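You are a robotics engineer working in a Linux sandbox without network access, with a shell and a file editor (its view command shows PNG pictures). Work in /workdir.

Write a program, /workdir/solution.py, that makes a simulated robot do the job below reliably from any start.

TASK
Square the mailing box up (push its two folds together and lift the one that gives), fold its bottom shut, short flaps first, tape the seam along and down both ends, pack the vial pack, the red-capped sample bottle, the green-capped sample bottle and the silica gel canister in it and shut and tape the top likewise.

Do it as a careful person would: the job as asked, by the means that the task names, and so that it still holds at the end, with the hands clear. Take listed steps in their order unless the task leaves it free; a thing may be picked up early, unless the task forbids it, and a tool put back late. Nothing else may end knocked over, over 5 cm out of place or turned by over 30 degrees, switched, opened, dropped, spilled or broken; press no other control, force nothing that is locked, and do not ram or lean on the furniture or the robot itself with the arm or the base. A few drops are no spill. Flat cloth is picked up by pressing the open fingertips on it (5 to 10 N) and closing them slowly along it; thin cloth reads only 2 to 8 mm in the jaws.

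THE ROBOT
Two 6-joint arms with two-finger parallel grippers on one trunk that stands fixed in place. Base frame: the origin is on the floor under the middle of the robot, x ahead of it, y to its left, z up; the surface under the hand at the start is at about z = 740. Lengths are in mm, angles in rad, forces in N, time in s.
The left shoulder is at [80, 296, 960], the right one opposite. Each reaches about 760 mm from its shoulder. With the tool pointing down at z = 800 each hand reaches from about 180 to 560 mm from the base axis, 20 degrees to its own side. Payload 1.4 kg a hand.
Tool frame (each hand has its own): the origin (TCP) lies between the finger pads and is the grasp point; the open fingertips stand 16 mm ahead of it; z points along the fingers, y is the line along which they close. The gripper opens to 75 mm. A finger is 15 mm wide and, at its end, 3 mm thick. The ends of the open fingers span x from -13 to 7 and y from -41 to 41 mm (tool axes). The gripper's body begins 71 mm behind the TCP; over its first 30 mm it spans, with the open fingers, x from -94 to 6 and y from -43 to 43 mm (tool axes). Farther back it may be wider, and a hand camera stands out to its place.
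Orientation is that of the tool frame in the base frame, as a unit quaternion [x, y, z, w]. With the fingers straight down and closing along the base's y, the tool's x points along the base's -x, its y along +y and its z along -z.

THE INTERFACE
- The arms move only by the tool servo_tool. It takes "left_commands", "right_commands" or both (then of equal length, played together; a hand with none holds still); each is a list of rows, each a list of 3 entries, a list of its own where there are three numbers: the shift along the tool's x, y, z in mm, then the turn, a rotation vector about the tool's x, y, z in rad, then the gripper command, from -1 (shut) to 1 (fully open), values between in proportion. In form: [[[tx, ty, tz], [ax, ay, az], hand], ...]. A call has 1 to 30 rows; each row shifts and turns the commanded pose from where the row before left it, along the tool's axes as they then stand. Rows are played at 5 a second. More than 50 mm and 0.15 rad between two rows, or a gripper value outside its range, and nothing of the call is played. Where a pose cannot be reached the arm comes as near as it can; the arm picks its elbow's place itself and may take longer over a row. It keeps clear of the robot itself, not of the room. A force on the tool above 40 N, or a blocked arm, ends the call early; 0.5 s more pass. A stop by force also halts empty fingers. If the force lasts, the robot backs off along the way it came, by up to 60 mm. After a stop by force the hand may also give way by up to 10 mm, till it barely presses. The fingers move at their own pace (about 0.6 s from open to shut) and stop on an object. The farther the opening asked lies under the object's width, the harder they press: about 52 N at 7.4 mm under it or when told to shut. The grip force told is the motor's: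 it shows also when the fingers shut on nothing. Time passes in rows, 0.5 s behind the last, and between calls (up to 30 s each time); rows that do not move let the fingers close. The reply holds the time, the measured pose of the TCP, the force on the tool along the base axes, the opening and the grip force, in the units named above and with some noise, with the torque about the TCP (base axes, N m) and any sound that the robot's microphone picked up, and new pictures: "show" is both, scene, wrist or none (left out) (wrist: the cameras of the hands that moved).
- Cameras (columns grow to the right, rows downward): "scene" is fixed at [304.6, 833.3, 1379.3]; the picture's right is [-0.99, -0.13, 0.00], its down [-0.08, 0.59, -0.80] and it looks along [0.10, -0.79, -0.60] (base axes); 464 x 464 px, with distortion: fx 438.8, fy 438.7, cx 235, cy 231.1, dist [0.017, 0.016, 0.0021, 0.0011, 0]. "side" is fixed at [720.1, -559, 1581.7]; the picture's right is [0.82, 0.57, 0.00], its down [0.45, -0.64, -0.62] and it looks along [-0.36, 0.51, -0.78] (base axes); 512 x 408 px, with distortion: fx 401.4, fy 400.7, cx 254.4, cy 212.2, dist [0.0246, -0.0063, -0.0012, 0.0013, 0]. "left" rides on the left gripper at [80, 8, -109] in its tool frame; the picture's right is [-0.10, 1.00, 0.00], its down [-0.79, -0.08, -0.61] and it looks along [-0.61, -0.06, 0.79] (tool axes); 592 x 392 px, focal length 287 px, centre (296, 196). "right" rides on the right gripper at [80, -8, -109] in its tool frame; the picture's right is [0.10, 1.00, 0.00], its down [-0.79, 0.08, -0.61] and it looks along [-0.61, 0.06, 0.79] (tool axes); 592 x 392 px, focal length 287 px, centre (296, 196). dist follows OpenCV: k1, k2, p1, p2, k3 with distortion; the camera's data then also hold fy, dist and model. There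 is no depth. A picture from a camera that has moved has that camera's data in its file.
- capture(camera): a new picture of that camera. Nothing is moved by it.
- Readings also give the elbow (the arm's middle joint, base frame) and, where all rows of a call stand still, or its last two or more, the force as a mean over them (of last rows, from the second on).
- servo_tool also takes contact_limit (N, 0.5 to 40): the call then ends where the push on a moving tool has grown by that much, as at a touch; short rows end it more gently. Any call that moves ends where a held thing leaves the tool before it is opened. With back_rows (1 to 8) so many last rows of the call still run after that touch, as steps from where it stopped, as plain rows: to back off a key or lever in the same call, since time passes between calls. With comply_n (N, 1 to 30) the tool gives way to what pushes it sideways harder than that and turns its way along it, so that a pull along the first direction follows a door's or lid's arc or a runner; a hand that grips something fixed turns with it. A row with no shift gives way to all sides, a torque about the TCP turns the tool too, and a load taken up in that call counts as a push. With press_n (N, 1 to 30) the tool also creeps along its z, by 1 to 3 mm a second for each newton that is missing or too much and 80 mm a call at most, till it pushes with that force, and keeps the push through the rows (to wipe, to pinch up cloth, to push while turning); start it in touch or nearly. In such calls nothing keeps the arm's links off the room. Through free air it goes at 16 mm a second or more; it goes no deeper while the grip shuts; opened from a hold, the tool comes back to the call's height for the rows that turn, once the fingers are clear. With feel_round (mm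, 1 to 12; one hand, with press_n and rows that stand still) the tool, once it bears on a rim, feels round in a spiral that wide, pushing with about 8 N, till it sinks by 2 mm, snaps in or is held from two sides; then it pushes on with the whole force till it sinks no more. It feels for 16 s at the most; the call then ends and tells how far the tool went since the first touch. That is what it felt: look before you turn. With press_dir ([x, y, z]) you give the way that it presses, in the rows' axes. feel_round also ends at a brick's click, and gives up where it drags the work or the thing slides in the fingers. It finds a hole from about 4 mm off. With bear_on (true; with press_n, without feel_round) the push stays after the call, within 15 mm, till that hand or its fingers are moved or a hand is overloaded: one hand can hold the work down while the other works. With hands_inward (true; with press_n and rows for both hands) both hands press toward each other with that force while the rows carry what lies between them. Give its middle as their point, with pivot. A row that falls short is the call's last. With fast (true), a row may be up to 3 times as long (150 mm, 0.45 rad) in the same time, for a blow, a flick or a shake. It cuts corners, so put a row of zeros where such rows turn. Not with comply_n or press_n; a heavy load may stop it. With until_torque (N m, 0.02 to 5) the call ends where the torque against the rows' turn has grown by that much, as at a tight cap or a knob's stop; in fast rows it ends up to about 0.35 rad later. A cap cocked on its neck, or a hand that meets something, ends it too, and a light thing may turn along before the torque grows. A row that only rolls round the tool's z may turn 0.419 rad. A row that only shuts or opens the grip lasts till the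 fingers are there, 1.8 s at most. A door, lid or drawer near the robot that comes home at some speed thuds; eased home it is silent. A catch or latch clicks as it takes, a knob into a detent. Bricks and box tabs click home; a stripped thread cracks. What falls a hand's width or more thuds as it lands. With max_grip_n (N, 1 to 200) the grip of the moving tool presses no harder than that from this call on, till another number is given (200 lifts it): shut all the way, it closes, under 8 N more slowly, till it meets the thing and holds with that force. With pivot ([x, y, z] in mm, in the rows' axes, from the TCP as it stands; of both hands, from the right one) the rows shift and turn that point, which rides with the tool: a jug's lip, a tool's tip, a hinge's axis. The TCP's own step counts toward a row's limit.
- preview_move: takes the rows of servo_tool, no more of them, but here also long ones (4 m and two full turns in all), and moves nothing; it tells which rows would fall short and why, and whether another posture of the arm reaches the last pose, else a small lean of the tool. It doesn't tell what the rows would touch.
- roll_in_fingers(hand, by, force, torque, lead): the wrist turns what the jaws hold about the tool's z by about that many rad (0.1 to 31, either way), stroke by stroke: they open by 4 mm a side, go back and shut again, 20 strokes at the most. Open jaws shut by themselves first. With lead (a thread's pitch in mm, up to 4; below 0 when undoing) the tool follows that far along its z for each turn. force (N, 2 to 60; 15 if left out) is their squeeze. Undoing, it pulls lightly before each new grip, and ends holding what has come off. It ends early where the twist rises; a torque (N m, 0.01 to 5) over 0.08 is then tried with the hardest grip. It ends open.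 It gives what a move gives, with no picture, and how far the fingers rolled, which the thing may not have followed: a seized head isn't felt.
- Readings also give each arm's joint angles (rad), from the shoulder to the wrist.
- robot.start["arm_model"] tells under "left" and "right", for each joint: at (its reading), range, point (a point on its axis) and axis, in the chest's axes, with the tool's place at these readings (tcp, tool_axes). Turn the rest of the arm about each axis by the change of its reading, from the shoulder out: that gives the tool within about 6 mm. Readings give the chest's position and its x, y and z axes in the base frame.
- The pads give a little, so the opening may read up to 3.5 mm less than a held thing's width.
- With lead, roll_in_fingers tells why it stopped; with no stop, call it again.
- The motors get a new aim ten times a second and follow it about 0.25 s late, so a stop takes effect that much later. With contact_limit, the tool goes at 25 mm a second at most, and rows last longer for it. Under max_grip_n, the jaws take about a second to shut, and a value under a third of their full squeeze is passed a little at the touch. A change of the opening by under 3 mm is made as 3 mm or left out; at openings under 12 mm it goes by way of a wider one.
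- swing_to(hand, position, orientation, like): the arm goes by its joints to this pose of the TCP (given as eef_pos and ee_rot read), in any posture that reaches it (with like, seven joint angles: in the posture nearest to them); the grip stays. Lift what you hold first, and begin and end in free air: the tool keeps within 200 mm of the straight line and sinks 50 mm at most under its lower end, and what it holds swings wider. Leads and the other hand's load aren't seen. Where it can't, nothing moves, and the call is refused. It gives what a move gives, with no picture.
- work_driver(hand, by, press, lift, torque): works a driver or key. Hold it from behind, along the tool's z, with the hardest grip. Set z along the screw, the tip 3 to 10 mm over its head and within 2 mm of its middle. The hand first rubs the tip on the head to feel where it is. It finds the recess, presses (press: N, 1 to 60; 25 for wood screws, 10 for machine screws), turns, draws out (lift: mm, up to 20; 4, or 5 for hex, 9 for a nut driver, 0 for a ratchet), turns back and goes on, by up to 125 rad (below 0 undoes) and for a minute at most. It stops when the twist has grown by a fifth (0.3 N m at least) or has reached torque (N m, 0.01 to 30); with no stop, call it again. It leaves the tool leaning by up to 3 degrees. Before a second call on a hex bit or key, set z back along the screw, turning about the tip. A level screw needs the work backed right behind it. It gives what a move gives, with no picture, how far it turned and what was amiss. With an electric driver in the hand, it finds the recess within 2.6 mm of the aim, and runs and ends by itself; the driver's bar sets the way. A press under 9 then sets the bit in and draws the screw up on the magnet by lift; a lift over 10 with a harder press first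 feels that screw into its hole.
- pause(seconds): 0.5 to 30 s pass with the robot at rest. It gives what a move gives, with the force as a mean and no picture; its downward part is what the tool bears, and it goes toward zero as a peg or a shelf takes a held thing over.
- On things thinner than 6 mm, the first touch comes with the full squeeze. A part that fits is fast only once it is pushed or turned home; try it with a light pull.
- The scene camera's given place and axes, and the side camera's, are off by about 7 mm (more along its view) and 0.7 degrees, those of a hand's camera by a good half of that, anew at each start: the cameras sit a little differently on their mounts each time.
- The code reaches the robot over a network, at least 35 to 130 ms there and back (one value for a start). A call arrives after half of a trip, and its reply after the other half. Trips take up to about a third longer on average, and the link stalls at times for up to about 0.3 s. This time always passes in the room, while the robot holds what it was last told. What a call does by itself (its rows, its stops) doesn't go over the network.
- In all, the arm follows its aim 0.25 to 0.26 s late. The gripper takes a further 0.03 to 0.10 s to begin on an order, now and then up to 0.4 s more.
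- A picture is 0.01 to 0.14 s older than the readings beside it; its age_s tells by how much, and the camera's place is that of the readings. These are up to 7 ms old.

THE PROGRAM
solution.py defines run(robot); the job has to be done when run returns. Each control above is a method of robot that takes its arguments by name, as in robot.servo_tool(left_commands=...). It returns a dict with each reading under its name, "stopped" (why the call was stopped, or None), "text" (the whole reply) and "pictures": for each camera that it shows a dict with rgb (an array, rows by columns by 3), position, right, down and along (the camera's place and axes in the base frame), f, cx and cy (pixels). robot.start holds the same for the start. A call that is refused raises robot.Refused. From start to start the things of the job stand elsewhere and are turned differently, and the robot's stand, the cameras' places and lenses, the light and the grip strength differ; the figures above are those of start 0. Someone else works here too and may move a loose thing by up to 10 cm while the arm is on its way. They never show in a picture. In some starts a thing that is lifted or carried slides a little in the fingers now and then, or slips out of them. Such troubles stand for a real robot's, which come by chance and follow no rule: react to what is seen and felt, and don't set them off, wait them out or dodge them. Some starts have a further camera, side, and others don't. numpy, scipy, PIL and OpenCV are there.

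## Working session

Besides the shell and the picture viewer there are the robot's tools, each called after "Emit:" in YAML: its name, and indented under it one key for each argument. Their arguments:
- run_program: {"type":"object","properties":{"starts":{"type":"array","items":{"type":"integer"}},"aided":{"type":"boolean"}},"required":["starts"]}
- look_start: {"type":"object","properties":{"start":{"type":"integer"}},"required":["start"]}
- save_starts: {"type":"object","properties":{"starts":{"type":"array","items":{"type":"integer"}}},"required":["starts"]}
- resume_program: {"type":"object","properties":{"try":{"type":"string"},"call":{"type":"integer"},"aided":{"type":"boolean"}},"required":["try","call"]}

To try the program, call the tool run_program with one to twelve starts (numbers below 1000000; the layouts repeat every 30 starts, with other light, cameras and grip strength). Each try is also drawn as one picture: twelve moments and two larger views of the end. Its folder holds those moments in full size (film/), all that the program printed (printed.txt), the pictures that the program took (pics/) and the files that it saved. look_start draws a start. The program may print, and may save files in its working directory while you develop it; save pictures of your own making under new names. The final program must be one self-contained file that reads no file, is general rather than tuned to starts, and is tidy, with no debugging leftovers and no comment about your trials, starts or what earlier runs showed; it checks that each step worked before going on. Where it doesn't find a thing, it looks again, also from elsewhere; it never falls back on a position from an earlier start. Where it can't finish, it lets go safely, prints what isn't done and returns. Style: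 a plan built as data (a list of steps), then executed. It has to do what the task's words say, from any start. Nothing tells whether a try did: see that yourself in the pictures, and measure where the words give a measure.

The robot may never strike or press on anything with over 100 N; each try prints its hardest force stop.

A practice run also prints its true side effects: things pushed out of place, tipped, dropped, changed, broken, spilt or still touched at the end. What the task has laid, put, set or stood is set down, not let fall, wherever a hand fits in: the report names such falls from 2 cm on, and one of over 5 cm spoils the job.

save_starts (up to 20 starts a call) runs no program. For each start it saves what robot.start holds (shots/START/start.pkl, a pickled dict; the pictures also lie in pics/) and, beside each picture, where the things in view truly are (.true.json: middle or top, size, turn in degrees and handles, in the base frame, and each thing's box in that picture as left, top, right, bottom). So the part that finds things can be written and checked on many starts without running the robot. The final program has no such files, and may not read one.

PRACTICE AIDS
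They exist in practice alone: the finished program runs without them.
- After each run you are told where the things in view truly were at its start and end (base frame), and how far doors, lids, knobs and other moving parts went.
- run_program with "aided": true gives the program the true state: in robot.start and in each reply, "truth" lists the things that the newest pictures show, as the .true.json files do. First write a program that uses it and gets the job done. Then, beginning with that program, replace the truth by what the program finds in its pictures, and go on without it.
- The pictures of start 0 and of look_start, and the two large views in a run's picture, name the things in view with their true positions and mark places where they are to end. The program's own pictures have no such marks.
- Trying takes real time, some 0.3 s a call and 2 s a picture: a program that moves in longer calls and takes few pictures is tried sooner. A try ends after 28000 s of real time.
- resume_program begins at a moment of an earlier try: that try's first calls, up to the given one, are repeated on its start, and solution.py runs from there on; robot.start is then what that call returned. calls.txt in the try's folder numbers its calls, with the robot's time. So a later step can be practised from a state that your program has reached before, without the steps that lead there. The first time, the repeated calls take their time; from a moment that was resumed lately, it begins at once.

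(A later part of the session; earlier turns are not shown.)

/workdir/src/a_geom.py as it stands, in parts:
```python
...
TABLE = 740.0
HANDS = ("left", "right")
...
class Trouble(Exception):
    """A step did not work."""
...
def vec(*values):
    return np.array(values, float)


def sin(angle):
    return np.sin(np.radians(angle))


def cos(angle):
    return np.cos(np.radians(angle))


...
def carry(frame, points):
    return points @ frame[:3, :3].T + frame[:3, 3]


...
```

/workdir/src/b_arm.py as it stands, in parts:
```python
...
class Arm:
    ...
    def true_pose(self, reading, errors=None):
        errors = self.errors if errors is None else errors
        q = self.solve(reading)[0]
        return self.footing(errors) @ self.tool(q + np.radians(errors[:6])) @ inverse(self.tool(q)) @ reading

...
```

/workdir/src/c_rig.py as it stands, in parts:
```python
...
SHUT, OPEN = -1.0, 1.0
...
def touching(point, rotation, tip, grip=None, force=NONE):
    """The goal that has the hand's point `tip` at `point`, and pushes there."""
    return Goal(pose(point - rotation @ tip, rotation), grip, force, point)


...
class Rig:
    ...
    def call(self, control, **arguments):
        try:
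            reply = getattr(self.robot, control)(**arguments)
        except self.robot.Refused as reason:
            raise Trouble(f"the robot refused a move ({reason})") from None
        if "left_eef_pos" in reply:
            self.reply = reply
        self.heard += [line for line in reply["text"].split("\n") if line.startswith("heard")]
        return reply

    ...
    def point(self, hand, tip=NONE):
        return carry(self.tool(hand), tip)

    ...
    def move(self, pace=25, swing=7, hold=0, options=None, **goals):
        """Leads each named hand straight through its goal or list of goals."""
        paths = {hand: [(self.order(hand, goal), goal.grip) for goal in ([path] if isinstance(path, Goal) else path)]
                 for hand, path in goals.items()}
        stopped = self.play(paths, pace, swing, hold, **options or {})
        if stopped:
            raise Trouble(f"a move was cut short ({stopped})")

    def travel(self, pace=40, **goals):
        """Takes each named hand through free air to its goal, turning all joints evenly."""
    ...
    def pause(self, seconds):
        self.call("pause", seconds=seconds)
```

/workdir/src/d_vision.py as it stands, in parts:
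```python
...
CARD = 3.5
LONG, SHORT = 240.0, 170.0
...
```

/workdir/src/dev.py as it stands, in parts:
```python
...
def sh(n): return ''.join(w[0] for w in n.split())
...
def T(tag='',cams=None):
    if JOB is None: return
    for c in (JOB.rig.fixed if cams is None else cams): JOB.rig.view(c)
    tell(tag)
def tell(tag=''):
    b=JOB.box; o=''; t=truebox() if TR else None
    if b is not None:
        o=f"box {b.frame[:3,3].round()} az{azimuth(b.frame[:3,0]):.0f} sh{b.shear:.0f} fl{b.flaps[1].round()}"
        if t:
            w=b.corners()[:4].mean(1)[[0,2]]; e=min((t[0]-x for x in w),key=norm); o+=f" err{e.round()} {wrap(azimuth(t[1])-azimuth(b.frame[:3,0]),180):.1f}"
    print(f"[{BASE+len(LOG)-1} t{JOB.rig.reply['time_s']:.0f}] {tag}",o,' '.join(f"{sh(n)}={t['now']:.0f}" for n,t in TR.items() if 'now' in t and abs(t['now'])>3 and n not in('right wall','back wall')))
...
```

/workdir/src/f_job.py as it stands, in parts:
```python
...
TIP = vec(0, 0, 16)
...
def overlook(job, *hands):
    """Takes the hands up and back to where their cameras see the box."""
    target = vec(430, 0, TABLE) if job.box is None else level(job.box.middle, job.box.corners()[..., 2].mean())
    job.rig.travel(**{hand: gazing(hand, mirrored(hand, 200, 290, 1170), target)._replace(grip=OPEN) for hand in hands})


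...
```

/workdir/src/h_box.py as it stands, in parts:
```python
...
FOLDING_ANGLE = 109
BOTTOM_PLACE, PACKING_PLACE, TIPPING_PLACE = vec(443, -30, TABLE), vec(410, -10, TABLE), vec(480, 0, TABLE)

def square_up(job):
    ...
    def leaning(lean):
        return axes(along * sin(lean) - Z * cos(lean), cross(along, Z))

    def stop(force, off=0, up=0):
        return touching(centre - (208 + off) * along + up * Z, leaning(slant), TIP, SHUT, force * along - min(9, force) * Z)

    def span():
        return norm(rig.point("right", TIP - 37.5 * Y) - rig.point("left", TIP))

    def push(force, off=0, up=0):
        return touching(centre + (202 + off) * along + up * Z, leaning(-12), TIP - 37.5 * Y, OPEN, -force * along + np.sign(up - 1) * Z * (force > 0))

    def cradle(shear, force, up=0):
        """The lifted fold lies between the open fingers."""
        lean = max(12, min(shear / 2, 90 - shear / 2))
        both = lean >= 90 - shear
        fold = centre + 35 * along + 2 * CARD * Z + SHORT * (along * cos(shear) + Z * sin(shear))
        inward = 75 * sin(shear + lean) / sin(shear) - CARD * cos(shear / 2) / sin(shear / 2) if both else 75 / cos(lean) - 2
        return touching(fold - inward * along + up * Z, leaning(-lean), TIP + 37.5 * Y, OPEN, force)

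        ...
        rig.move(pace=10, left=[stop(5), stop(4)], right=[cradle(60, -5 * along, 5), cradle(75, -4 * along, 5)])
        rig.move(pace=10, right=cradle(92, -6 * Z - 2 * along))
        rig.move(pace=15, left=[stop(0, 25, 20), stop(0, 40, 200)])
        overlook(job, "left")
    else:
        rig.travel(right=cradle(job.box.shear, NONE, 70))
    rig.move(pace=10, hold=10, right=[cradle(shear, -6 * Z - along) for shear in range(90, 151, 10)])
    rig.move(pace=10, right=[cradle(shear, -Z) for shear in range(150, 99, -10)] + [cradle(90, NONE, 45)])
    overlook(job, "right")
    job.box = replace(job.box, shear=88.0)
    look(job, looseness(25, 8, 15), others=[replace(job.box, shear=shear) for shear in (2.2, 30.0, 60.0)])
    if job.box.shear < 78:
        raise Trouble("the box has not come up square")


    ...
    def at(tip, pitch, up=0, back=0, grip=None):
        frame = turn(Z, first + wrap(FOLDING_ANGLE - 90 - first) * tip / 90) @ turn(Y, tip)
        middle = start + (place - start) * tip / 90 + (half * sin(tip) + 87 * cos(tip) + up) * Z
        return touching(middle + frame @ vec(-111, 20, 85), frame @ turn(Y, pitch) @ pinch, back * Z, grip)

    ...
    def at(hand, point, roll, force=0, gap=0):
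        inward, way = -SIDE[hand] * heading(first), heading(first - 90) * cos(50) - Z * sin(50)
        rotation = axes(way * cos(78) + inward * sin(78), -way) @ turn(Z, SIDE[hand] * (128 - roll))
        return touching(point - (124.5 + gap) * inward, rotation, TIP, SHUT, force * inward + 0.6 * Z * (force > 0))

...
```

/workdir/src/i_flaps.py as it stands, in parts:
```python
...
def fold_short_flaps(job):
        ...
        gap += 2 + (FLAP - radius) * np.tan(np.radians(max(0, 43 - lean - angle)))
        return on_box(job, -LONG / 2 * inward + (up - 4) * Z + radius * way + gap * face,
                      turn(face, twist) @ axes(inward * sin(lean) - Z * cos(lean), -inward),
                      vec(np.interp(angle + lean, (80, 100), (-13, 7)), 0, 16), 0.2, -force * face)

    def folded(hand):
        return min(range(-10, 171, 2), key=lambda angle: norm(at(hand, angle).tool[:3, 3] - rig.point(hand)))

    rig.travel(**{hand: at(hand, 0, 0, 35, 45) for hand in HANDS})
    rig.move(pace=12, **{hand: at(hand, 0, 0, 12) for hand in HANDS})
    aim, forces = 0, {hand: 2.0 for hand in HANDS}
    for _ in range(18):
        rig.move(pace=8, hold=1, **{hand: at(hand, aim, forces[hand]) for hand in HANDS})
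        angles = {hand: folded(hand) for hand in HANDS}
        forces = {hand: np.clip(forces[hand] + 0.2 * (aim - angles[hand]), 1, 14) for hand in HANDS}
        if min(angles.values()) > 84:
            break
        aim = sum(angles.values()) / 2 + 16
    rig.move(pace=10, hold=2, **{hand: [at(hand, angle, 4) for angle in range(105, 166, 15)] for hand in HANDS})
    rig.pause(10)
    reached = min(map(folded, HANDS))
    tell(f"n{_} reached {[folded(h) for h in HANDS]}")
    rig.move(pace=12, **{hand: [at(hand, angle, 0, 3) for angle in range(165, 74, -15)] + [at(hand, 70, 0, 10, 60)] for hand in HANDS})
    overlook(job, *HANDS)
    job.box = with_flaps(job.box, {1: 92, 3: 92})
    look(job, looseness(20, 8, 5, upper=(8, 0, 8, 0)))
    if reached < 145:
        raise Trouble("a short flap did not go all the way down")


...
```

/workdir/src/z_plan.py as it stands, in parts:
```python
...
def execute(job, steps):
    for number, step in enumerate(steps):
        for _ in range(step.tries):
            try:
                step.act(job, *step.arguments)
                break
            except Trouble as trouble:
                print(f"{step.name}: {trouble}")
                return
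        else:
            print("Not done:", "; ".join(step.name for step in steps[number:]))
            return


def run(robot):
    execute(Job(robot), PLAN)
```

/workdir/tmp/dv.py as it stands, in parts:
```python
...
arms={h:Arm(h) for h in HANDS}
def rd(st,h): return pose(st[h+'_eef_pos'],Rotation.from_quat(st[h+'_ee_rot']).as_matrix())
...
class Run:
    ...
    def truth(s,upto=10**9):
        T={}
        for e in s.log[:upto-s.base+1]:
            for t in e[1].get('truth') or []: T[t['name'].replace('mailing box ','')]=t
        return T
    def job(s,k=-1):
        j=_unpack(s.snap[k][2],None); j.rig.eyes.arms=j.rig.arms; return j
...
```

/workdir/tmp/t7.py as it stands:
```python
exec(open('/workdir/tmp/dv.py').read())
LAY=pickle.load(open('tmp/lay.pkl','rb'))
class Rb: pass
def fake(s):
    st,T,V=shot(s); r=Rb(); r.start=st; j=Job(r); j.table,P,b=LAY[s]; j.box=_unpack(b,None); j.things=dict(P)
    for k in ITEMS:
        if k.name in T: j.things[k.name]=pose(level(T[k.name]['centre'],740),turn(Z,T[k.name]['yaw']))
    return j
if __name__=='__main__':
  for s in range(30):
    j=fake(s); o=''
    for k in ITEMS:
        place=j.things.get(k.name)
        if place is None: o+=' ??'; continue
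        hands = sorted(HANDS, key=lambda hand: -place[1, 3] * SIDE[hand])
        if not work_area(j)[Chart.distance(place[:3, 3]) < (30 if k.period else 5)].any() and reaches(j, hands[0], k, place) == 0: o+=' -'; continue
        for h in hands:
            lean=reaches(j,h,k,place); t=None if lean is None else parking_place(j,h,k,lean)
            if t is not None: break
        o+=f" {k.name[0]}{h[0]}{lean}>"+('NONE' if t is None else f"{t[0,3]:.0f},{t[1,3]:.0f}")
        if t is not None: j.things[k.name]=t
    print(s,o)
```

```bash
cd /workdir && python3 - <<'E'
p='/workdir/src/z_plan.py'; s=open(p).read()
s=s.replace("for _ in range(step.tries):","for job.attempt in range(step.tries):")
open(p,'w').write(s)
p='/workdir/src/h_box.py'; s=open(p).read()
s=s.replace("vec(443, -30, TABLE), vec(410","vec(420, -15, TABLE), vec(410"); open(p,'w').write(s)
p='/workdir/src/i_flaps.py'; s=open(p).read()
s=s.replace("at(hand, 0, 0, 35, 45)","at(hand, 0, 0, 35, 25)").replace("at(hand, 70, 0, 10, 60)","at(hand, 60, 0, 10, 35)"); open(p,'w').write(s)
E
python3 tmp/dry.py 0 | sed -n 3,5p; ./bd run=68:22 from=square as="lay the tape gun ready" upto="bottom: tape"
```

```text
stand it bottom up {'stand_up:74l elb': -157, 'stand_up:75l elb': -170, 'stand_up:76l elb': -168, 'stand_up:81l elb': -157, 'stand_up:81l j6': 1, 'stand_up:84l j6': -6, 'stand_up:85l j3': -5, 'stand_up:85r j3': -2}
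bottom: fold the short flaps {'fold_short_flaps:41 arms': 9, 'fold_short_flaps:45 arms': 3, 'fold_short_flaps:45r j3': -10, 'fold_short_flaps:46r j3': -9, 'fold_short_flaps:46l j3': -1}
bottom: fold the far long flap {'fold_long_flap:89l elb': -146, 'fold_long_flap:92l elb': -146, 'fold_long_flap:94l elb': -150, 'fold_long_flap:95l j3': -5}
resume 068_start22 70 lay the tape gun ready | 70 127.0 s capture
```

Emit:
resume_program:
  try: "068_start22"
  call: 70
  aided: true

```text
start 22: the program ran to its end; ended at 225 s after 41 calls; force stops 0; side effects: none; picture: runs/070_start22/film.png
truly, at the start (base frame, mm): mailing box middle [458.0, 144.0, 742.0], turned -86.0 degrees; vial pack middle [572.0, 382.0, 759.0], turned 10.0 degrees; mailing box inside top [414.0, 141.0, 828.0], turned -86.0 degrees; red-capped sample bottle middle [357.0, -192.0, 775.0], turned 11.0 degrees; green-capped sample bottle middle [359.0, 326.0, 775.0], turned -171.0 degrees; silica gel canister middle [475.0, 359.0, 761.0], turned -99.0 degrees; mailing box back bottom flap middle [376.0, -32.0, 752.0], turned to 0.0 degrees (shut 90.0, open 0.0); mailing box right bottom flap middle [383.0, -67.0, 745.0], turned to -0.0 degrees (shut 90.0, open 0.0); mailing box front bottom flap middle [364.0, 137.0, 742.0], turned to 0.0 degrees (shut 90.0, open 0.0); mailing box left bottom flap middle [366.0, 173.0, 749.0], turned to 0.0 degrees (shut 90.0, open 0.0); mailing box back wall middle [470.0, -25.0, 752.0], turned to 178.0 degrees (shut 90.0, open 0.0); mailing box right wall middle [472.0, -61.0, 745.0], turned to 2.0 degrees (shut 90.0, open 0.0); mailing box left wall middle [456.0, 179.0, 749.0], turned to 2.0 degrees (shut 90.0, open 0.0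); mailing box back top flap middle [563.0, -19.0, 752.0], turned to 0.0 degrees (shut 90.0, open 0.0); mailing box right top flap middle [562.0, -54.0, 745.0], turned to -0.0 degrees (shut 90.0, open 0.0); mailing box front top flap middle [552.0, 150.0, 742.0], turned to 0.0 degrees (shut 90.0, open 0.0)
truly, at the end (base frame, mm): mailing box middle [442.0, 301.0, 742.0], turned -92.0 degrees; vial pack middle [370.0, 482.0, 759.0], turned -2.0 degrees; mailing box inside top [397.0, 303.0, 829.0], turned -92.0 degrees; red-capped sample bottle middle [333.0, -503.0, 775.0], turned -46.0 degrees; green-capped sample bottle middle [357.0, 441.0, 775.0], turned -171.0 degrees; silica gel canister middle [477.0, 443.0, 761.0], turned -100.0 degrees; mailing box back bottom flap middle [342.0, 135.0, 752.0], turned to 0.5 degrees (shut 90.0, open 0.0); mailing box front bottom flap middle [348.0, 304.0, 742.0], turned to 0.1 degrees (shut 90.0, open 0.0); mailing box left bottom flap middle [353.0, 339.0, 749.0], turned to 0.3 degrees (shut 90.0, open 0.0); mailing box right bottom flap middle [345.0, 99.0, 745.0], turned to -0.1 degrees (shut 90.0, open 0.0); mailing box back wall middle [436.0, 131.0, 753.0], turned to 177.6 degrees (shut 90.0, open 0.0); mailing box left wall middle [443.0, 336.0, 749.0], turned to 2.4 degrees (shut 90.0, open 0.0); mailing box right wall middle [435.0, 96.0, 745.0], turned to 2.4 degrees (shut 90.0, open 0.0); blue tape gun middle [468.0, -460.0, 769.0], turned 70.0 degrees; mailing box back top flap middle [530.0, 128.0, 753.0], turned to 0.1 degrees (shut 90.0, open 0.0); mailing box left top flap middle [533.0, 333.0, 749.0], turned to 0.2 degrees (shut 90.0, open 0.0)
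truly, parts that move: mailing box back bottom flap turns from 90 (shut) to 0 (open) degrees: 0 at the start, 0 to 0.5 on the way, 0.5 at the end; mailing box right bottom flap turns from 90 (shut) to 0 (open) degrees: -0 at the start, -0.1 to 0.1 on the way, -0.1 at the end; mailing box front bottom flap turns from 90 (shut) to 0 (open) degrees: 0 at the start, -0.3 to 0.1 on the way, 0.1 at the end; mailing box left bottom flap turns from 90 (shut) to 0 (open) degrees: 0 at the start, 0 to 1.1 on the way, 0.3 at the end; mailing box back wall turns from 90 (shut) to 0 (open) degrees: 178 at the start, 139.7 to 178 on the way, 177.6 at the end; mailing box right wall turns from 90 (shut) to 0 (open) degrees: 2 at the start, 2 to 40.3 on the way, 2.4 at the end; mailing box left wall turns from 90 (shut) to 0 (open) degrees: 2 at the start, 2 to 40.3 on the way, 2.4 at the end; mailing box back top flap turns from 90 (shut) to 0 (open) degrees: 0 at the start, 0 to 0.1 on the way, 0.1 at the end
[87 t155] lay the tape gun ready box [434.  43. 828.] az-91 sh2 fl[0. 0. 0. 0.] err[-0. -1.  0.] -0.2 
square the box up: the box is not where it should be
real 169 s 7 pics
```

```bash
cd /workdir && cat > lg <<'E'
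#!/usr/bin/env python3
# lg run[:start] from to [names]
exec(open('/workdir/tmp/dv.py').read())
R=Run(sys.argv[1]); a,b=int(sys.argv[2]),int(sys.argv[3]); T=R.truth(a); j=R.job(0 if R.base else 1); hs=sys.argv[4] if len(sys.argv)>4 else 'lr'; extra=sys.argv[5].split(',') if len(sys.argv)>5 else []
for i in range(a,min(b+1,R.base+len(R.log))):
    n,r,aim=R.log[i-R.base]
    for t in r.get('truth') or []: T[t['name'].replace('mailing box ','')]=t
    if 'left_eef_pos' not in r: continue
    o=f"{i} {n[:4]}"
    for h in HANDS:
        if h[0] in hs: o+=f" {h[0].upper()}{carry(j.rig.arms[h].true_pose(rd(r,h)),TIP).round()} F{vec(*r[h+'_contact_force']).round()} w{r[h+'_width']:.0f}"
    m=T.get('mailing box',{}); o+=f" {m.get('centre')} {m.get('yaw')} t{m.get('tilt')} "+' '.join(f"{sh(k)}={t['now']:.0f}" for k,t in T.items() if 'now' in t and abs(t['now'])>3 and k not in('right wall','left wall'))
    for e in extra: o+=' '+str([(t['centre'],t.get('yaw'),t.get('tilt')) for k,t in T.items() if e in k])
    print(o.replace('. ',' ').replace('.]',']').replace('.0,',',').replace('  ',' '),(r.get('stopped') or '')[:60],*[l[7:] for l in r['text'].split('\n') if l.startswith('heard')])
E
chmod +x lg; ./lg 70 88 106
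```

```text
88 serv L[436 186 871] F[ 4 1 -0] w18 R[ 430 -233 875] F[ 2 -1 0] w75 [434, 42, 742.0] -91.0 t0 bw=178 
89 serv L[438 185 784] F[-2 -1 1] w0 R[ 431 -231 789] F[ 4 -0 0] w75 [434, 42, 742.0] -91.0 t0 bw=178 
90 serv L[438 182 740] F[-1 2 3] w0 R[ 431 -230 749] F[-2 -0 4] w75 [434, 42, 742.0] -91.0 t0 bw=178 
91 serv L[439 173 739] F[ 3 12 9] w0 R[ 431 -191 753] F[-3 -8 1] w75 [434, 55, 742.0] -91.0 t0 bw=178 
92 serv L[438 170 740] F[-0 20 8] w0 R[ 431 -188 753] F[ -5 -18  2] w75 [434, 55, 742.0] -91.0 t0 bw=178 
93 serv L[438 168 741] F[ 2 28 10] w0 R[ 432 -186 754] F[ -2 -24 -0] w75 [434, 55, 742.0] -91.0 t0 bw=178 
94 serv L[438 168 741] F[ 1 28 8] w0 R[ 432 -182 787] F[ -1 -24  2] w75 [435, 55, 742.0] -91.0 t0 bw=166 
95 serv L[438 171 740] F[-3 16 9] w0 R[ 433 -179 807] F[ -4 -12  2] w75 [435, 55, 742.0] -91.0 t0 bw=159 
96 serv L[439 172 739] F[-1 14 10] w0 R[ 434 -172 828] F[-2 -7 -1] w75 [435, 55, 742.0] -91.0 t0 bw=152 
97 serv L[439 173 739] F[-1 9 8] w0 R[ 431 -139 859] F[ 2 -2 -0] w75 [435, 55, 747.0] -91.0 t3 bw=140 
98 serv L[439 174 740] F[2 6 5] w0 R[433 -86 895] F[ 4 -3 2] w75 [435, 58, 772.0] -91.0 t15 bw=145 
99 serv L[439 174 740] F[2 7 6] w0 R[431 -87 880] F[ -1 -14 10] w75 [435, 56, 764.0] -91.0 t11 bw=141 
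100 serv L[441 256 901] F[-2 11 -7] w0 R[439 -62 888] F[ 1 -9 4] w75 [440, 140, 901.0] -90.0 t2 bw=178 
101 serv L[ 299 218 1078] F[1 0 2] w75 R[433 -57 872] F[-0 -0 1] w75 [446, 146, 772.0] -93.0 t15 bw=166  thud
102 serv L[ 299 218 1078] F[1 1 1] w75 R[438 71 810] F[3 1 3] w75 [444, 304, 766.0] -91.0 t12 bw=178 
103 serv L[ 299 218 1078] F[ 1 -0 0] w75 R[433 -54 930] F[-0 2 -2] w75 [442, 301, 742.0] -92.0 t0 bw=178 
104 serv L[ 299 218 1078] F[1 1 2] w75 R[ 299 -227 1075] F[-1 2 -2] w75 [442, 301, 742.0] -92.0 t0 bw=178 
```

```bash
cd /workdir && python3 - <<'E'
p='/workdir/src/h_box.py'; s=open(p).read()
a=s.index('    def cradle('); b=s.index('    overlook(job, "right")')
s=s[:a]+'''    def cradle(shear, press=0, lift=0, up=0):
        """The lifted fold lies between the open fingers, which press it toward the short wall's foot and swing it on."""
        lean, wall = max(12, min(shear / 2, 90 - shear / 2)), along * cos(shear) + Z * sin(shear)
        fold = centre + 35 * along + 2 * CARD * Z + SHORT * wall
        inward = 75 * sin(shear + lean) / sin(shear) - CARD * cos(shear / 2) / sin(shear / 2) if lean >= 90 - shear else 75 / cos(lean) - 2
        force = lift * (Z * cos(shear) - along * sin(shear)) - press * wall
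        return touching(fold - inward * along + up * Z, leaning(-lean), TIP + 37.5 * Y, OPEN, force)

    def raise_fold(*stages):
        goals = [cradle(shear, press, 3.5) for shear, press in stages]
        rig.move(pace=10, left=[stop(-goal.force @ along) for goal in goals], right=goals)

    if job.box.shear < 60:
        rig.travel(left=stop(0, 17, 130), right=push(0, 23, 130))
        rig.move(left=stop(0, 17, 40), right=push(0, 23, 40))
        rig.move(pace=8, left=[stop(0, 14, -3), stop(0, -8, -3)], right=push(0, 25, -4))
        rig.move(pace=10, hold=1, left=stop(10), right=push(10))
        centre, flat = centre + along * ((rig.point("left", TIP) - centre) @ along + 203), span()
        for force in (19, most):
            rig.move(pace=12, left=stop(force), right=push(force))
        rig.move(pace=6, hold=3, left=stop(most), right=push(most, -1, 28))
        raise_fold((20, 20), (30, 14), (45, 10))
        tell(f"span {span()-flat:.0f}")
        if span() > flat - 14:
            rig.move(pace=10, left=[stop(7), stop(0, 20), stop(0, 20, 90)], right=[push(7), push(0, 20), push(0, 20, 90)])
            raise Trouble("the fold did not give")
        raise_fold((60, 8), (75, 7), (92, 6))
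        tell(f"span {span()-flat:.0f}")
        rig.move(pace=10, right=cradle(92, 6, 1.5))
        rig.move(pace=15, left=[stop(0, 25, 20), stop(0, 40, 200)])
        overlook(job, "left")
    else:
        rig.travel(right=cradle(job.box.shear, up=70))
    rig.move(pace=10, hold=10, right=[touching_down(cradle(shear), 6 * Z + along) for shear in range(90, 151, 10)])
    rig.move(pace=10, right=[touching_down(cradle(shear), Z) for shear in range(150, 99, -10)] + [cradle(90, up=45)])
'''+s[b:]
s=s.replace("touching_down(cradle(shear), 6 * Z + along)","cradle(shear)._replace(force=-6 * Z - along)").replace("touching_down(cradle(shear), Z)","cradle(shear)._replace(force=-Z)")
open(p,'w').write(s)
E
./bd run=70 from=square upto="bottom: tape"
```

```text
resume 070_start22 87 square the box up | 87 155.4 s servo_tool
```

Emit:
resume_program:
  try: "070_start22"
  call: 87
  aided: true

```text
start 22: the program ran to its end; ended at 222 s after 22 calls; force stops 0; side effects: none; picture: runs/071_start22/film.png
truly, at the start (base frame, mm): mailing box middle [458.0, 144.0, 742.0], turned -86.0 degrees; vial pack middle [572.0, 382.0, 759.0], turned 10.0 degrees; mailing box inside top [414.0, 141.0, 828.0], turned -86.0 degrees; red-capped sample bottle middle [357.0, -192.0, 775.0], turned 11.0 degrees; green-capped sample bottle middle [359.0, 326.0, 775.0], turned -171.0 degrees; silica gel canister middle [475.0, 359.0, 761.0], turned -99.0 degrees; mailing box back bottom flap middle [376.0, -32.0, 752.0], turned to 0.0 degrees (shut 90.0, open 0.0); mailing box right bottom flap middle [383.0, -67.0, 745.0], turned to -0.0 degrees (shut 90.0, open 0.0); mailing box front bottom flap middle [364.0, 137.0, 742.0], turned to 0.0 degrees (shut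 90.0, open 0.0); mailing box left bottom flap middle [366.0, 173.0, 749.0], turned to 0.0 degrees (shut 90.0, open 0.0); mailing box back wall middle [470.0, -25.0, 752.0], turned to 178.0 degrees (shut 90.0, open 0.0); mailing box right wall middle [472.0, -61.0, 745.0], turned to 2.0 degrees (shut 90.0, open 0.0); mailing box left wall middle [456.0, 179.0, 749.0], turned to 2.0 degrees (shut 90.0, open 0.0); mailing box back top flap middle [563.0, -19.0, 752.0], turned to 0.0 degrees (shut 90.0, open 0.0); mailing box right top flap middle [562.0, -54.0, 745.0], turned to -0.0 degrees (shut 90.0, open 0.0); mailing box front top flap middle [552.0, 150.0, 742.0], turned to 0.0 degrees (shut 90.0, open 0.0)
truly, at the end (base frame, mm): mailing box middle [387.0, 180.0, 742.0], turned -85.0 degrees; vial pack middle [368.0, 444.0, 759.0], turned 25.0 degrees; mailing box inside top [342.0, 176.0, 828.0], turned -85.0 degrees; red-capped sample bottle middle [333.0, -503.0, 775.0], turned -46.0 degrees; green-capped sample bottle middle [359.0, 326.0, 775.0], turned -171.0 degrees; silica gel canister middle [475.0, 359.0, 761.0], turned -99.0 degrees; mailing box left bottom flap middle [294.0, 208.0, 758.0], turned to -0.5 degrees (shut 90.0, open 0.0); mailing box left wall middle [383.0, 216.0, 757.0], turned to 8.0 degrees (shut 90.0, open 0.0); mailing box front bottom flap middle [293.0, 171.0, 742.0], turned to 0.6 degrees (shut 90.0, open 0.0); mailing box left top flap middle [473.0, 224.0, 758.0], turned to -0.7 degrees (shut 90.0, open 0.0); mailing box right bottom flap middle [316.0, -32.0, 754.0], turned to 0.5 degrees (shut 90.0, open 0.0); mailing box back bottom flap middle [309.0, 4.0, 769.0], turned to -0.0 degrees (shut 90.0, open 0.0); mailing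 box front top flap middle [480.0, 189.0, 742.0], turned to 0.3 degrees (shut 90.0, open 0.0); mailing box back wall middle [402.0, 12.0, 769.0], turned to 172.0 degrees (shut 90.0, open 0.0); mailing box right wall middle [406.0, -24.0, 754.0], turned to 8.0 degrees (shut 90.0, open 0.0); blue tape gun middle [468.0, -460.0, 769.0], turned 70.0 degrees
truly, parts that move: mailing box back bottom flap turns from 90 (shut) to 0 (open) degrees: 0 at the start, 0 to 0 on the way, -0 at the end; mailing box right bottom flap turns from 90 (shut) to 0 (open) degrees: -0 at the start, -0 to 0.5 on the way, 0.5 at the end; mailing box front bottom flap turns from 90 (shut) to 0 (open) degrees: 0 at the start, 0 to 0.6 on the way, 0.6 at the end; mailing box left bottom flap turns from 90 (shut) to 0 (open) degrees: 0 at the start, -0.5 to 0 on the way, -0.5 at the end; mailing box back wall turns from 90 (shut) to 0 (open) degrees: 178 at the start, 105.3 to 178 on the way, 172 at the end; mailing box right wall turns from 90 (shut) to 0 (open) degrees: 2 at the start, 2 to 8 on the way, 8 at the end; mailing box left wall turns from 90 (shut) to 0 (open) degrees: 2 at the start, 2 to 74.7 on the way, 8 at the end; mailing box back top flap turns from 90 (shut) to 0 (open) degrees: 0 at the start, 0 to 0.2 on the way, 0.2 at the end
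[95 t173] span -27 box [434.  43. 828.] az-91 sh2 fl[0. 0. 0. 0.] err[ 1. -2.  0.] -0.2 lw=38
[96 t175] span -95 box [434.  43. 828.] az-91 sh2 fl[0. 0. 0. 0.] err[3. 3. 0.] -0.2 lw=70
square the box up: the box is not where it should be
real 117 s 6 pics
```

```bash
cd /workdir && ./lg 71 90 103; grep -v "^ *TXT" runs/011_start0/printed.txt | sed -n 8,18p | cut -c1-150
```

```text
90 serv L[440 162 740] F[3 1 1] w0 R[ 430 -234 749] F[-2 1 4] w75 [434, 42, 742.0] -91.0 t0 bw=178 
91 serv L[439 160 739] F[0 6 8] w0 R[ 431 -205 751] F[ -4 -10  1] w75 [434, 41, 742.0] -91.0 t0 bw=178 
92 serv L[438 157 740] F[ 2 15 7] w0 R[ 431 -201 751] F[ -1 -18  2] w75 [435, 41, 742.0] -91.0 t0 bw=178 
93 serv L[437 155 741] F[ 4 22 5] w0 R[ 431 -199 752] F[ 2 -27  1] w75 [435, 41, 742.0] -91.0 t0 bw=178 
94 serv L[437 155 741] F[ 1 22 6] w0 R[ 432 -195 786] F[ -1 -25  4] w75 [435, 41, 742.0] -91.0 t0 bw=166 
95 serv L[439 160 739] F[-2 6 8] w0 R[ 431 -167 843] F[ 1 -9 4] w75 [435, 41, 742.0] -91.0 t0 bw=142 
96 serv L[440 166 739] F[3 4 2] w0 R[434 -84 884] F[ 0 -13 18] w75 [437, 46, 742.0] -91.0 t0 bw=110 
97 serv L[440 166 739] F[3 4 2] w0 R[434 -77 887] F[-1 -8 9] w75 [437, 45, 742.0] -91.0 t0 bw=105 
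98 serv L[444 251 903] F[-2 10 -9] w0 R[439 -61 892] F[ 1 -9 5] w75 [443, 147, 848.0] -91.0 t26 bw=123 
99 serv L[ 300 220 1082] F[2 2 3] w75 R[432 -59 870] F[-0 0 2] w75 [387, 180, 742.0] -85.0 t0 bw=172  thud, thud
100 serv L[ 299 220 1082] F[ 1 -1 2] w75 R[434 60 801] F[1 0 1] w75 [387, 180, 742.0] -85.0 t0 bw=172 
101 serv L[ 299 220 1082] F[1 1 0] w75 R[434 -56 931] F[-0 -0 -2] w75 [387, 180, 742.0] -85.0 t0 bw=172 
102 serv L[ 299 220 1082] F[ 2 -1 1] w75 R[ 300 -229 1073] F[-2 2 -2] w75 [387, 180, 742.0] -85.0 t0 bw=172 
cr L [421. 159. 756.] [2. 4. 4.] R [431. -78. 911.] [ 0. -4.  8.] lw=89 rw=89 bw=91 [427.0, 28.0, 743.0] -88.0 1
ph100 L [300. 329. 946.] [-0. -0. -0.] R [431. -54. 911.] [-3. -3.  6.] rw=96 bw=84 lw=96 [427.0, 32.0, 742.0] -88.0 0
ph110 L [300. 329. 946.] [-1. -1. -1.] R [430. -21. 905.] [-3. -1.  5.] rw=110 bw=70 lw=110 [427.0, 33.0, 742.0] -88.0 0
ph120 L [300. 330. 946.] [ 1. -0. -1.] R [430.   7. 892.] [4. 4. 4.] rw=123 bw=57 lw=123 [427.0, 33.0, 742.0] -88.0 0
ph130 L [300. 330. 946.] [ 0.  1. -1.] R [428.  27. 873.] [-6. -1.  2.] rw=135 bw=45 lw=135 [427.0, 28.0, 742.0] -88.0 0
ph140 L [300. 330. 947.] [ 0. -0. -0.] R [428.  39. 875.] [-8. -8.  9.] rw=135 bw=45 lw=135 [428.0, 36.0, 742.0] -88.0 0
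ph150 L [300. 330. 947.] [ 1. -0. -0.] R [430.  60. 876.] [-6. -9. 12.] rw=135 bw=45 lw=135 [430.0, 55.0, 742.0] -89.0 0
back L [300. 329. 947.] [2. 0. 0.] R [430. -47. 906.] [3. 1. 2.] rw=109 bw=71 lw=109 [426.0, 31.0, 742.0] -89.0 0
rel L [300. 330. 947.] [1. 0. 0.] R [430. -77. 935.] [-1. -1. -0.] rw=89 bw=91 lw=89 [426.0, 31.0, 742.0] -89.0 0
wait L [300. 330. 947.] [ 1.  0. -1.] R [431. -77. 935.] [-1.  0. -0.] rw=88 bw=92 lw=88 [426.0, 31.0, 742.0] -89.0 0
```

View /workdir/runs/071_start22/film.png

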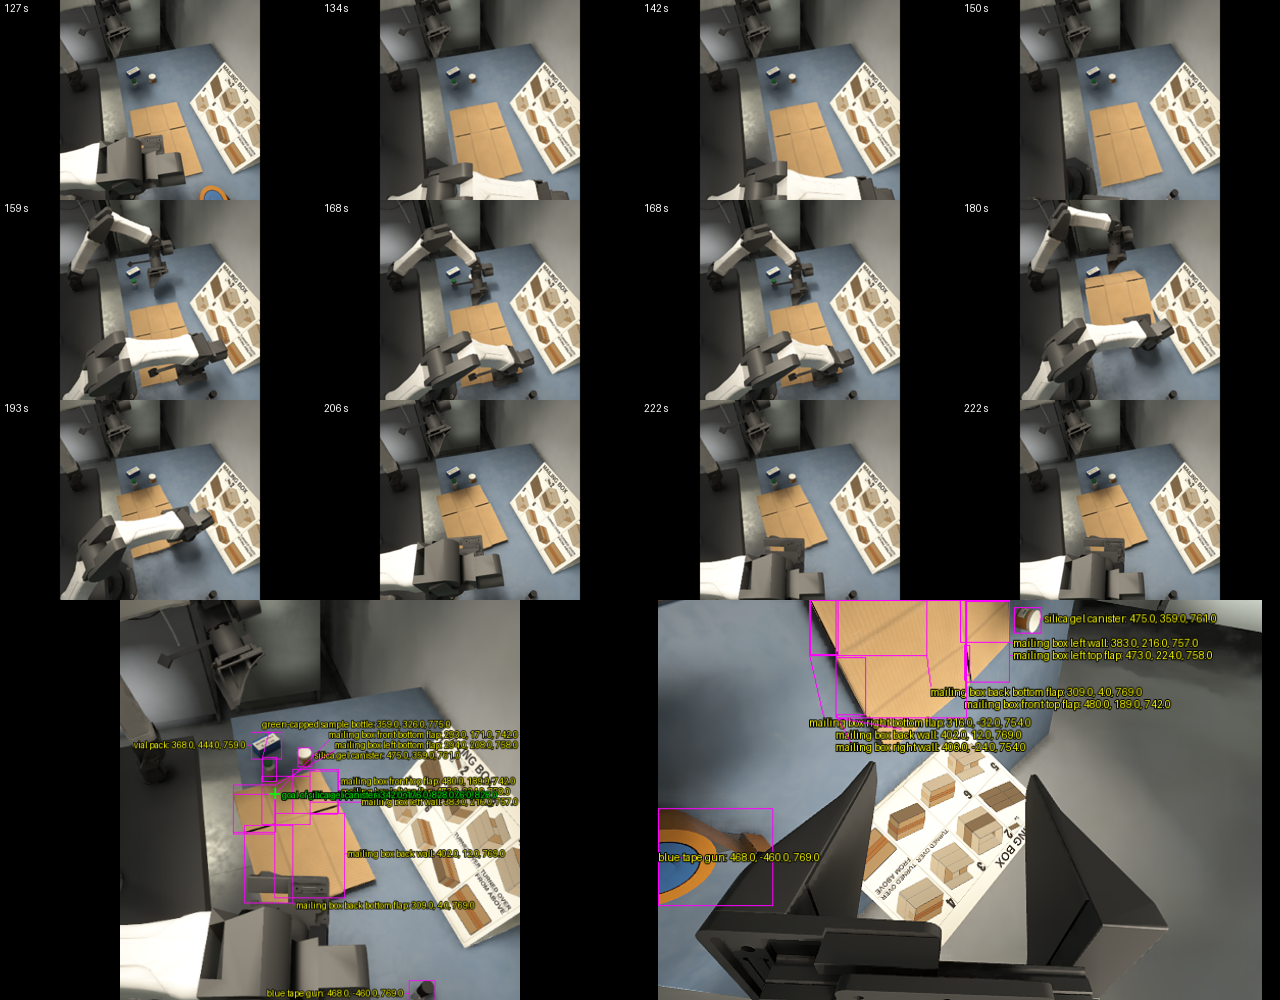

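```bash
cd /workdir && python3 - <<'E'
p='/workdir/src/h_box.py'; s=open(p).read()
a=s.index('    def cradle('); b=s.index('    def raise_fold')
s=s[:a]+'''    def cradle(shear, press=0, lift=0, up=0):
        """One finger on the upper wall and one behind the fold press it toward the short wall's foot and swing it on."""
        wall = along * cos(shear) + Z * sin(shear)
        point = centre - (38 - max(0, shear - 85) / 3) * along + (2 * CARD + up) * Z + SHORT * wall
        return touching(point, leaning(-12), TIP + 37.5 * Y, OPEN, lift * (Z * cos(shear) - along * sin(shear)) - press * wall)

'''+s[b:]
a=s.index('        raise_fold((60, 8)'); b=s.index('    overlook(job, "right")')
s=s[:a]+'''        raise_fold((60, 8), (75, 8), (90, 8), (105, 8))
        tell(f"span {span()-flat:.0f}")
        rig.move(pace=10, left=stop(0), right=cradle(105, 8, 2))
        rig.move(pace=15, left=[stop(0, 30, 25), stop(0, 65, 130), stop(0, 90, 230)])
        overlook(job, "left")
    else:
        rig.travel(right=cradle(job.box.shear, up=70))
        rig.move(pace=10, right=[cradle(job.box.shear), cradle(job.box.shear, 9), cradle(105, 9, 2)])
    rig.move(pace=10, right=[cradle(shear, 4, 4) for shear in (115, 125, 135, 142)])
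    rig.pause(5)
    tell("over")
    rig.move(pace=10, right=[cradle(shear) for shear in range(135, 89, -15)] + [cradle(88, up=45)])
'''+s[b:]
open(p,'w').write(s)
E
./bd run=70 from=square upto="bottom: tape"
```

```text
resume 070_start22 87 square the box up | 87 155.4 s servo_tool
```

Emit:
resume_program:
  try: "070_start22"
  call: 87
  aided: true

```text
start 22: the program ran to its end; ended at 538 s after 167 calls; force stops 0; side effects: none; picture: runs/072_start22/film.png
truly, at the start (base frame, mm): mailing box middle [458.0, 144.0, 742.0], turned -86.0 degrees; vial pack middle [572.0, 382.0, 759.0], turned 10.0 degrees; mailing box inside top [414.0, 141.0, 828.0], turned -86.0 degrees; red-capped sample bottle middle [357.0, -192.0, 775.0], turned 11.0 degrees; green-capped sample bottle middle [359.0, 326.0, 775.0], turned -171.0 degrees; silica gel canister middle [475.0, 359.0, 761.0], turned -99.0 degrees; mailing box back bottom flap middle [376.0, -32.0, 752.0], turned to 0.0 degrees (shut 90.0, open 0.0); mailing box right bottom flap middle [383.0, -67.0, 745.0], turned to -0.0 degrees (shut 90.0, open 0.0); mailing box front bottom flap middle [364.0, 137.0, 742.0], turned to 0.0 degrees (shut 90.0, open 0.0); mailing box left bottom flap middle [366.0, 173.0, 749.0], turned to 0.0 degrees (shut 90.0, open 0.0); mailing box back wall middle [470.0, -25.0, 752.0], turned to 178.0 degrees (shut 90.0, open 0.0); mailing box right wall middle [472.0, -61.0, 745.0], turned to 2.0 degrees (shut 90.0, open 0.0); mailing box left wall middle [456.0, 179.0, 749.0], turned to 2.0 degrees (shut 90.0, open 0.0); mailing box back top flap middle [563.0, -19.0, 752.0], turned to 0.0 degrees (shut 90.0, open 0.0); mailing box right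 top flap middle [562.0, -54.0, 745.0], turned to -0.0 degrees (shut 90.0, open 0.0); mailing box front top flap middle [552.0, 150.0, 742.0], turned to 0.0 degrees (shut 90.0, open 0.0)
truly, at the end (base frame, mm): mailing box middle [358.0, -154.0, 876.0], turned -50.0 degrees; vial pack middle [368.0, 444.0, 759.0], turned 25.0 degrees; mailing box inside top [424.0, -99.0, 921.0], turned -50.0 degrees; green-capped sample bottle middle [359.0, 326.0, 775.0], turned -171.0 degrees; silica gel canister middle [475.0, 359.0, 761.0], turned -99.0 degrees; mailing box front bottom flap middle [391.0, -127.0, 927.0], turned to 90.5 degrees (shut 90.0, open 0.0); mailing box right bottom flap middle [479.0, -162.0, 914.0], turned to 101.8 degrees (shut 90.0, open 0.0); mailing box left bottom flap middle [375.0, -41.0, 913.0], turned to 103.8 degrees (shut 90.0, open 0.0); mailing box back bottom flap middle [462.0, -76.0, 927.0], turned to 90.5 degrees (shut 90.0, open 0.0); mailing box right wall middle [504.0, -195.0, 876.0], turned to 87.7 degrees (shut 90.0, open 0.0); mailing box left wall middle [349.0, -8.0, 876.0], turned to 87.7 degrees (shut 90.0, open 0.0); mailing box front top flap middle [358.0, -154.0, 783.0], turned to 0.5 degrees (shut 90.0, open 0.0); mailing box back wall middle [496.0, -49.0, 876.0], turned to 92.3 degrees (shut 90.0, open 0.0); mailing box right top flap middle [504.0, -196.0, 787.0], turned to -0.0 degrees (shut 90.0, open 0.0); mailing box left top flap middle [349.0, -8.0, 787.0], turned to 0.4 degrees (shut 90.0, open 0.0); blue tape gun middle [473.0, -465.0, 769.0], turned 70.0 degrees
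truly, parts that move: mailing box back bottom flap turns from 90 (shut) to 0 (open) degrees: 0 at the start, -15.3 to 90.6 on the way, 90.5 at the end; mailing box right bottom flap turns from 90 (shut) to 0 (open) degrees: -0 at the start, -0 to 166.9 on the way, 101.8 at the end; mailing box front bottom flap turns from 90 (shut) to 0 (open) degrees: 0 at the start, -1.8 to 90.6 on the way, 90.5 at the end; mailing box left bottom flap turns from 90 (shut) to 0 (open) degrees: 0 at the start, 0 to 170.3 on the way, 103.8 at the end; mailing box back wall turns from 90 (shut) to 0 (open) degrees: 178 at the start, 45 to 178 on the way, 92.3 at the end; mailing box right wall turns from 90 (shut) to 0 (open) degrees: 2 at the start, 2 to 135 on the way, 87.7 at the end; mailing box left wall turns from 90 (shut) to 0 (open) degrees: 2 at the start, 2 to 135 on the way, 87.7 at the end; mailing box back top flap turns from 90 (shut) to 0 (open) degrees: 0 at the start, 0 to 1 on the way, 0.6 at the end
 33.] [-196.    5.   34.] l-36 sk2 ti0 
  -165 -55 -40 0.0 0.0 [-166.   -1.  -47.] [-178.    7.  -47.] l-40 sk0 ti-0 
  -165 -58 -40 0.0 0.0 [-165.   -0.  -53.] [-177.    8.  -51.] l-40 sk-0 ti0 
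  -138 -60 -40 3.5 0.0 [-127.    5.  -55.] [-141.   11.  -55.] l-43 sk-1 ti1 
  -138 -48 -40 3.5 0.0 [-127.    2.  -44.] [-141.    8.  -44.] l-42 sk-1 ti0 
  -138 -25 -40 3.5 0.0 [-126.    1.  -26.] [-140.    8.  -24.] l-41 sk0 ti1 
  -138 -5 -40 3.5 0.0 [-126.   -0.   -4.] [-140.    7.   -4.] l-40 sk-0 ti0 
  -138 3 -40 3.5 0.0 [-116.    4.   11.] [-129.   11.   12.] l-43 sk-1 ti1 
  -138 8 -40 3.5 0.0 [-108.    4.   17.] [-121.   11.   18.] l-43 sk-2 ti1 
  -112 14 -35 2 4 [-102.    1.   12.] [-114.    7.   13.] l-33 sk1 ti0 
  -95 14 -25 1 7 [-100.   -1.   10.] [-111.    6.   14.] l-22 sk2 ti-0 r
  -70 14 -10 0 8 [-80.  -8.  10.] [-91.   0.  13.] l-8 sk2 ti0 r
  -40 14 0 0 8 [-49.  -5.  10.] [-60.   5.  13.] l1 sk1 ti1 r
  -10 14 5 0 8 [-19.  -2.  10.] [-29.   7.  13.] l5 sk-0 ti1 r
  20 14 10 0 8 [12. -0. 10.] [ 2.  8. 13.] l10 sk-0 ti1 r
  50 14 10 0 8 [41.  1. 10.] [29.  8. 13.] l11 sk1 ti1 r
  80 14 10 0 8 [71.  0. 10.] [60.  7. 13.] l11 sk1 ti1 r
  105 14 30 0 7 [98. -1. 11.] [86.  6. 14.] l30 sk0 ti1 r
  115 14 48 0 6 [110.   1.  11.] [99.  6. 14.] l48 sk1 ti-0 r
  134 0 65 -2 0.0 [113.   3.  13.] [104.   8.  14.] l68 sk3 ti0 
  134 -5 74 -2 0.0 [115.   2.  13.] [105.   7.  15.] l77 sk2 ti-0 
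  134 -12 74 -3 0.0 [112.   3.  13.] [103.   7.  14.] l77 sk2 ti0 
  134 -12 74 -6 0.0 [92. 15. 14.] [84. 20. 14.] l79 sk5 ti2 
  134 -25 74 -6 0.0 [85. 12. 12.] [77. 17. 14.] l79 sk4 ti1 
  134 -35 74 -6 0.0 [79.  6. 12.] [71. 11. 14.] l79 sk3 ti-0 r
  134 -48 62 -6 0.0 [66. -5. 11.] [56.  0. 14.] l69 sk2 ti-2 r
  134 -60 62 -6 0.0 [65. -7.  9.] [55. -1. 14.] l69 sk2 ti-2 
  134 -60 50 -4 0.0 [ 67. -21.  10.] [ 55. -13.  14.] l56 sk0 ti-3 
  134 -60 40 -4 0.0 [ 71. -29.  10.] [ 59. -20.  15.] l43 sk-0 ti-4 
  134 -60 34 -4 0.0 [ 78. -27.  10.] [ 65. -19.  14.] l36 sk-0 ti-3 
  134 -60 28 -4 0.0 [ 81. -25.  10.] [ 68. -18.  14.] l29 sk-1 ti-3 
  134 -60 20 -4 0.0 [ 82. -29.  10.] [ 69. -22.  14.] l20 sk0 ti-4 
  170 -60 25 0.0 0.0 [171.  16. -54.] [158.  23. -51.] l19 sk-6 ti8 s
  175 50 15 0.0 0.0 [174.  10.  51.] [162.  17.  54.] l13 sk-3 ti5 
  0 90 0 0.0 0.0 [ 0. 11. 89.] [-10.  19.  91.] l-1 sk1 ti4 
[254 t538] bottom: tape the seam box [ 430. -104.  876.] az130 sh87 fl[90. 92. 90. 92.] err[-0. -1. -0.] 0.0 lbf=104 fbf=90 lw=88 rbf=102 bbf=90
real 596 s 27 pics
```

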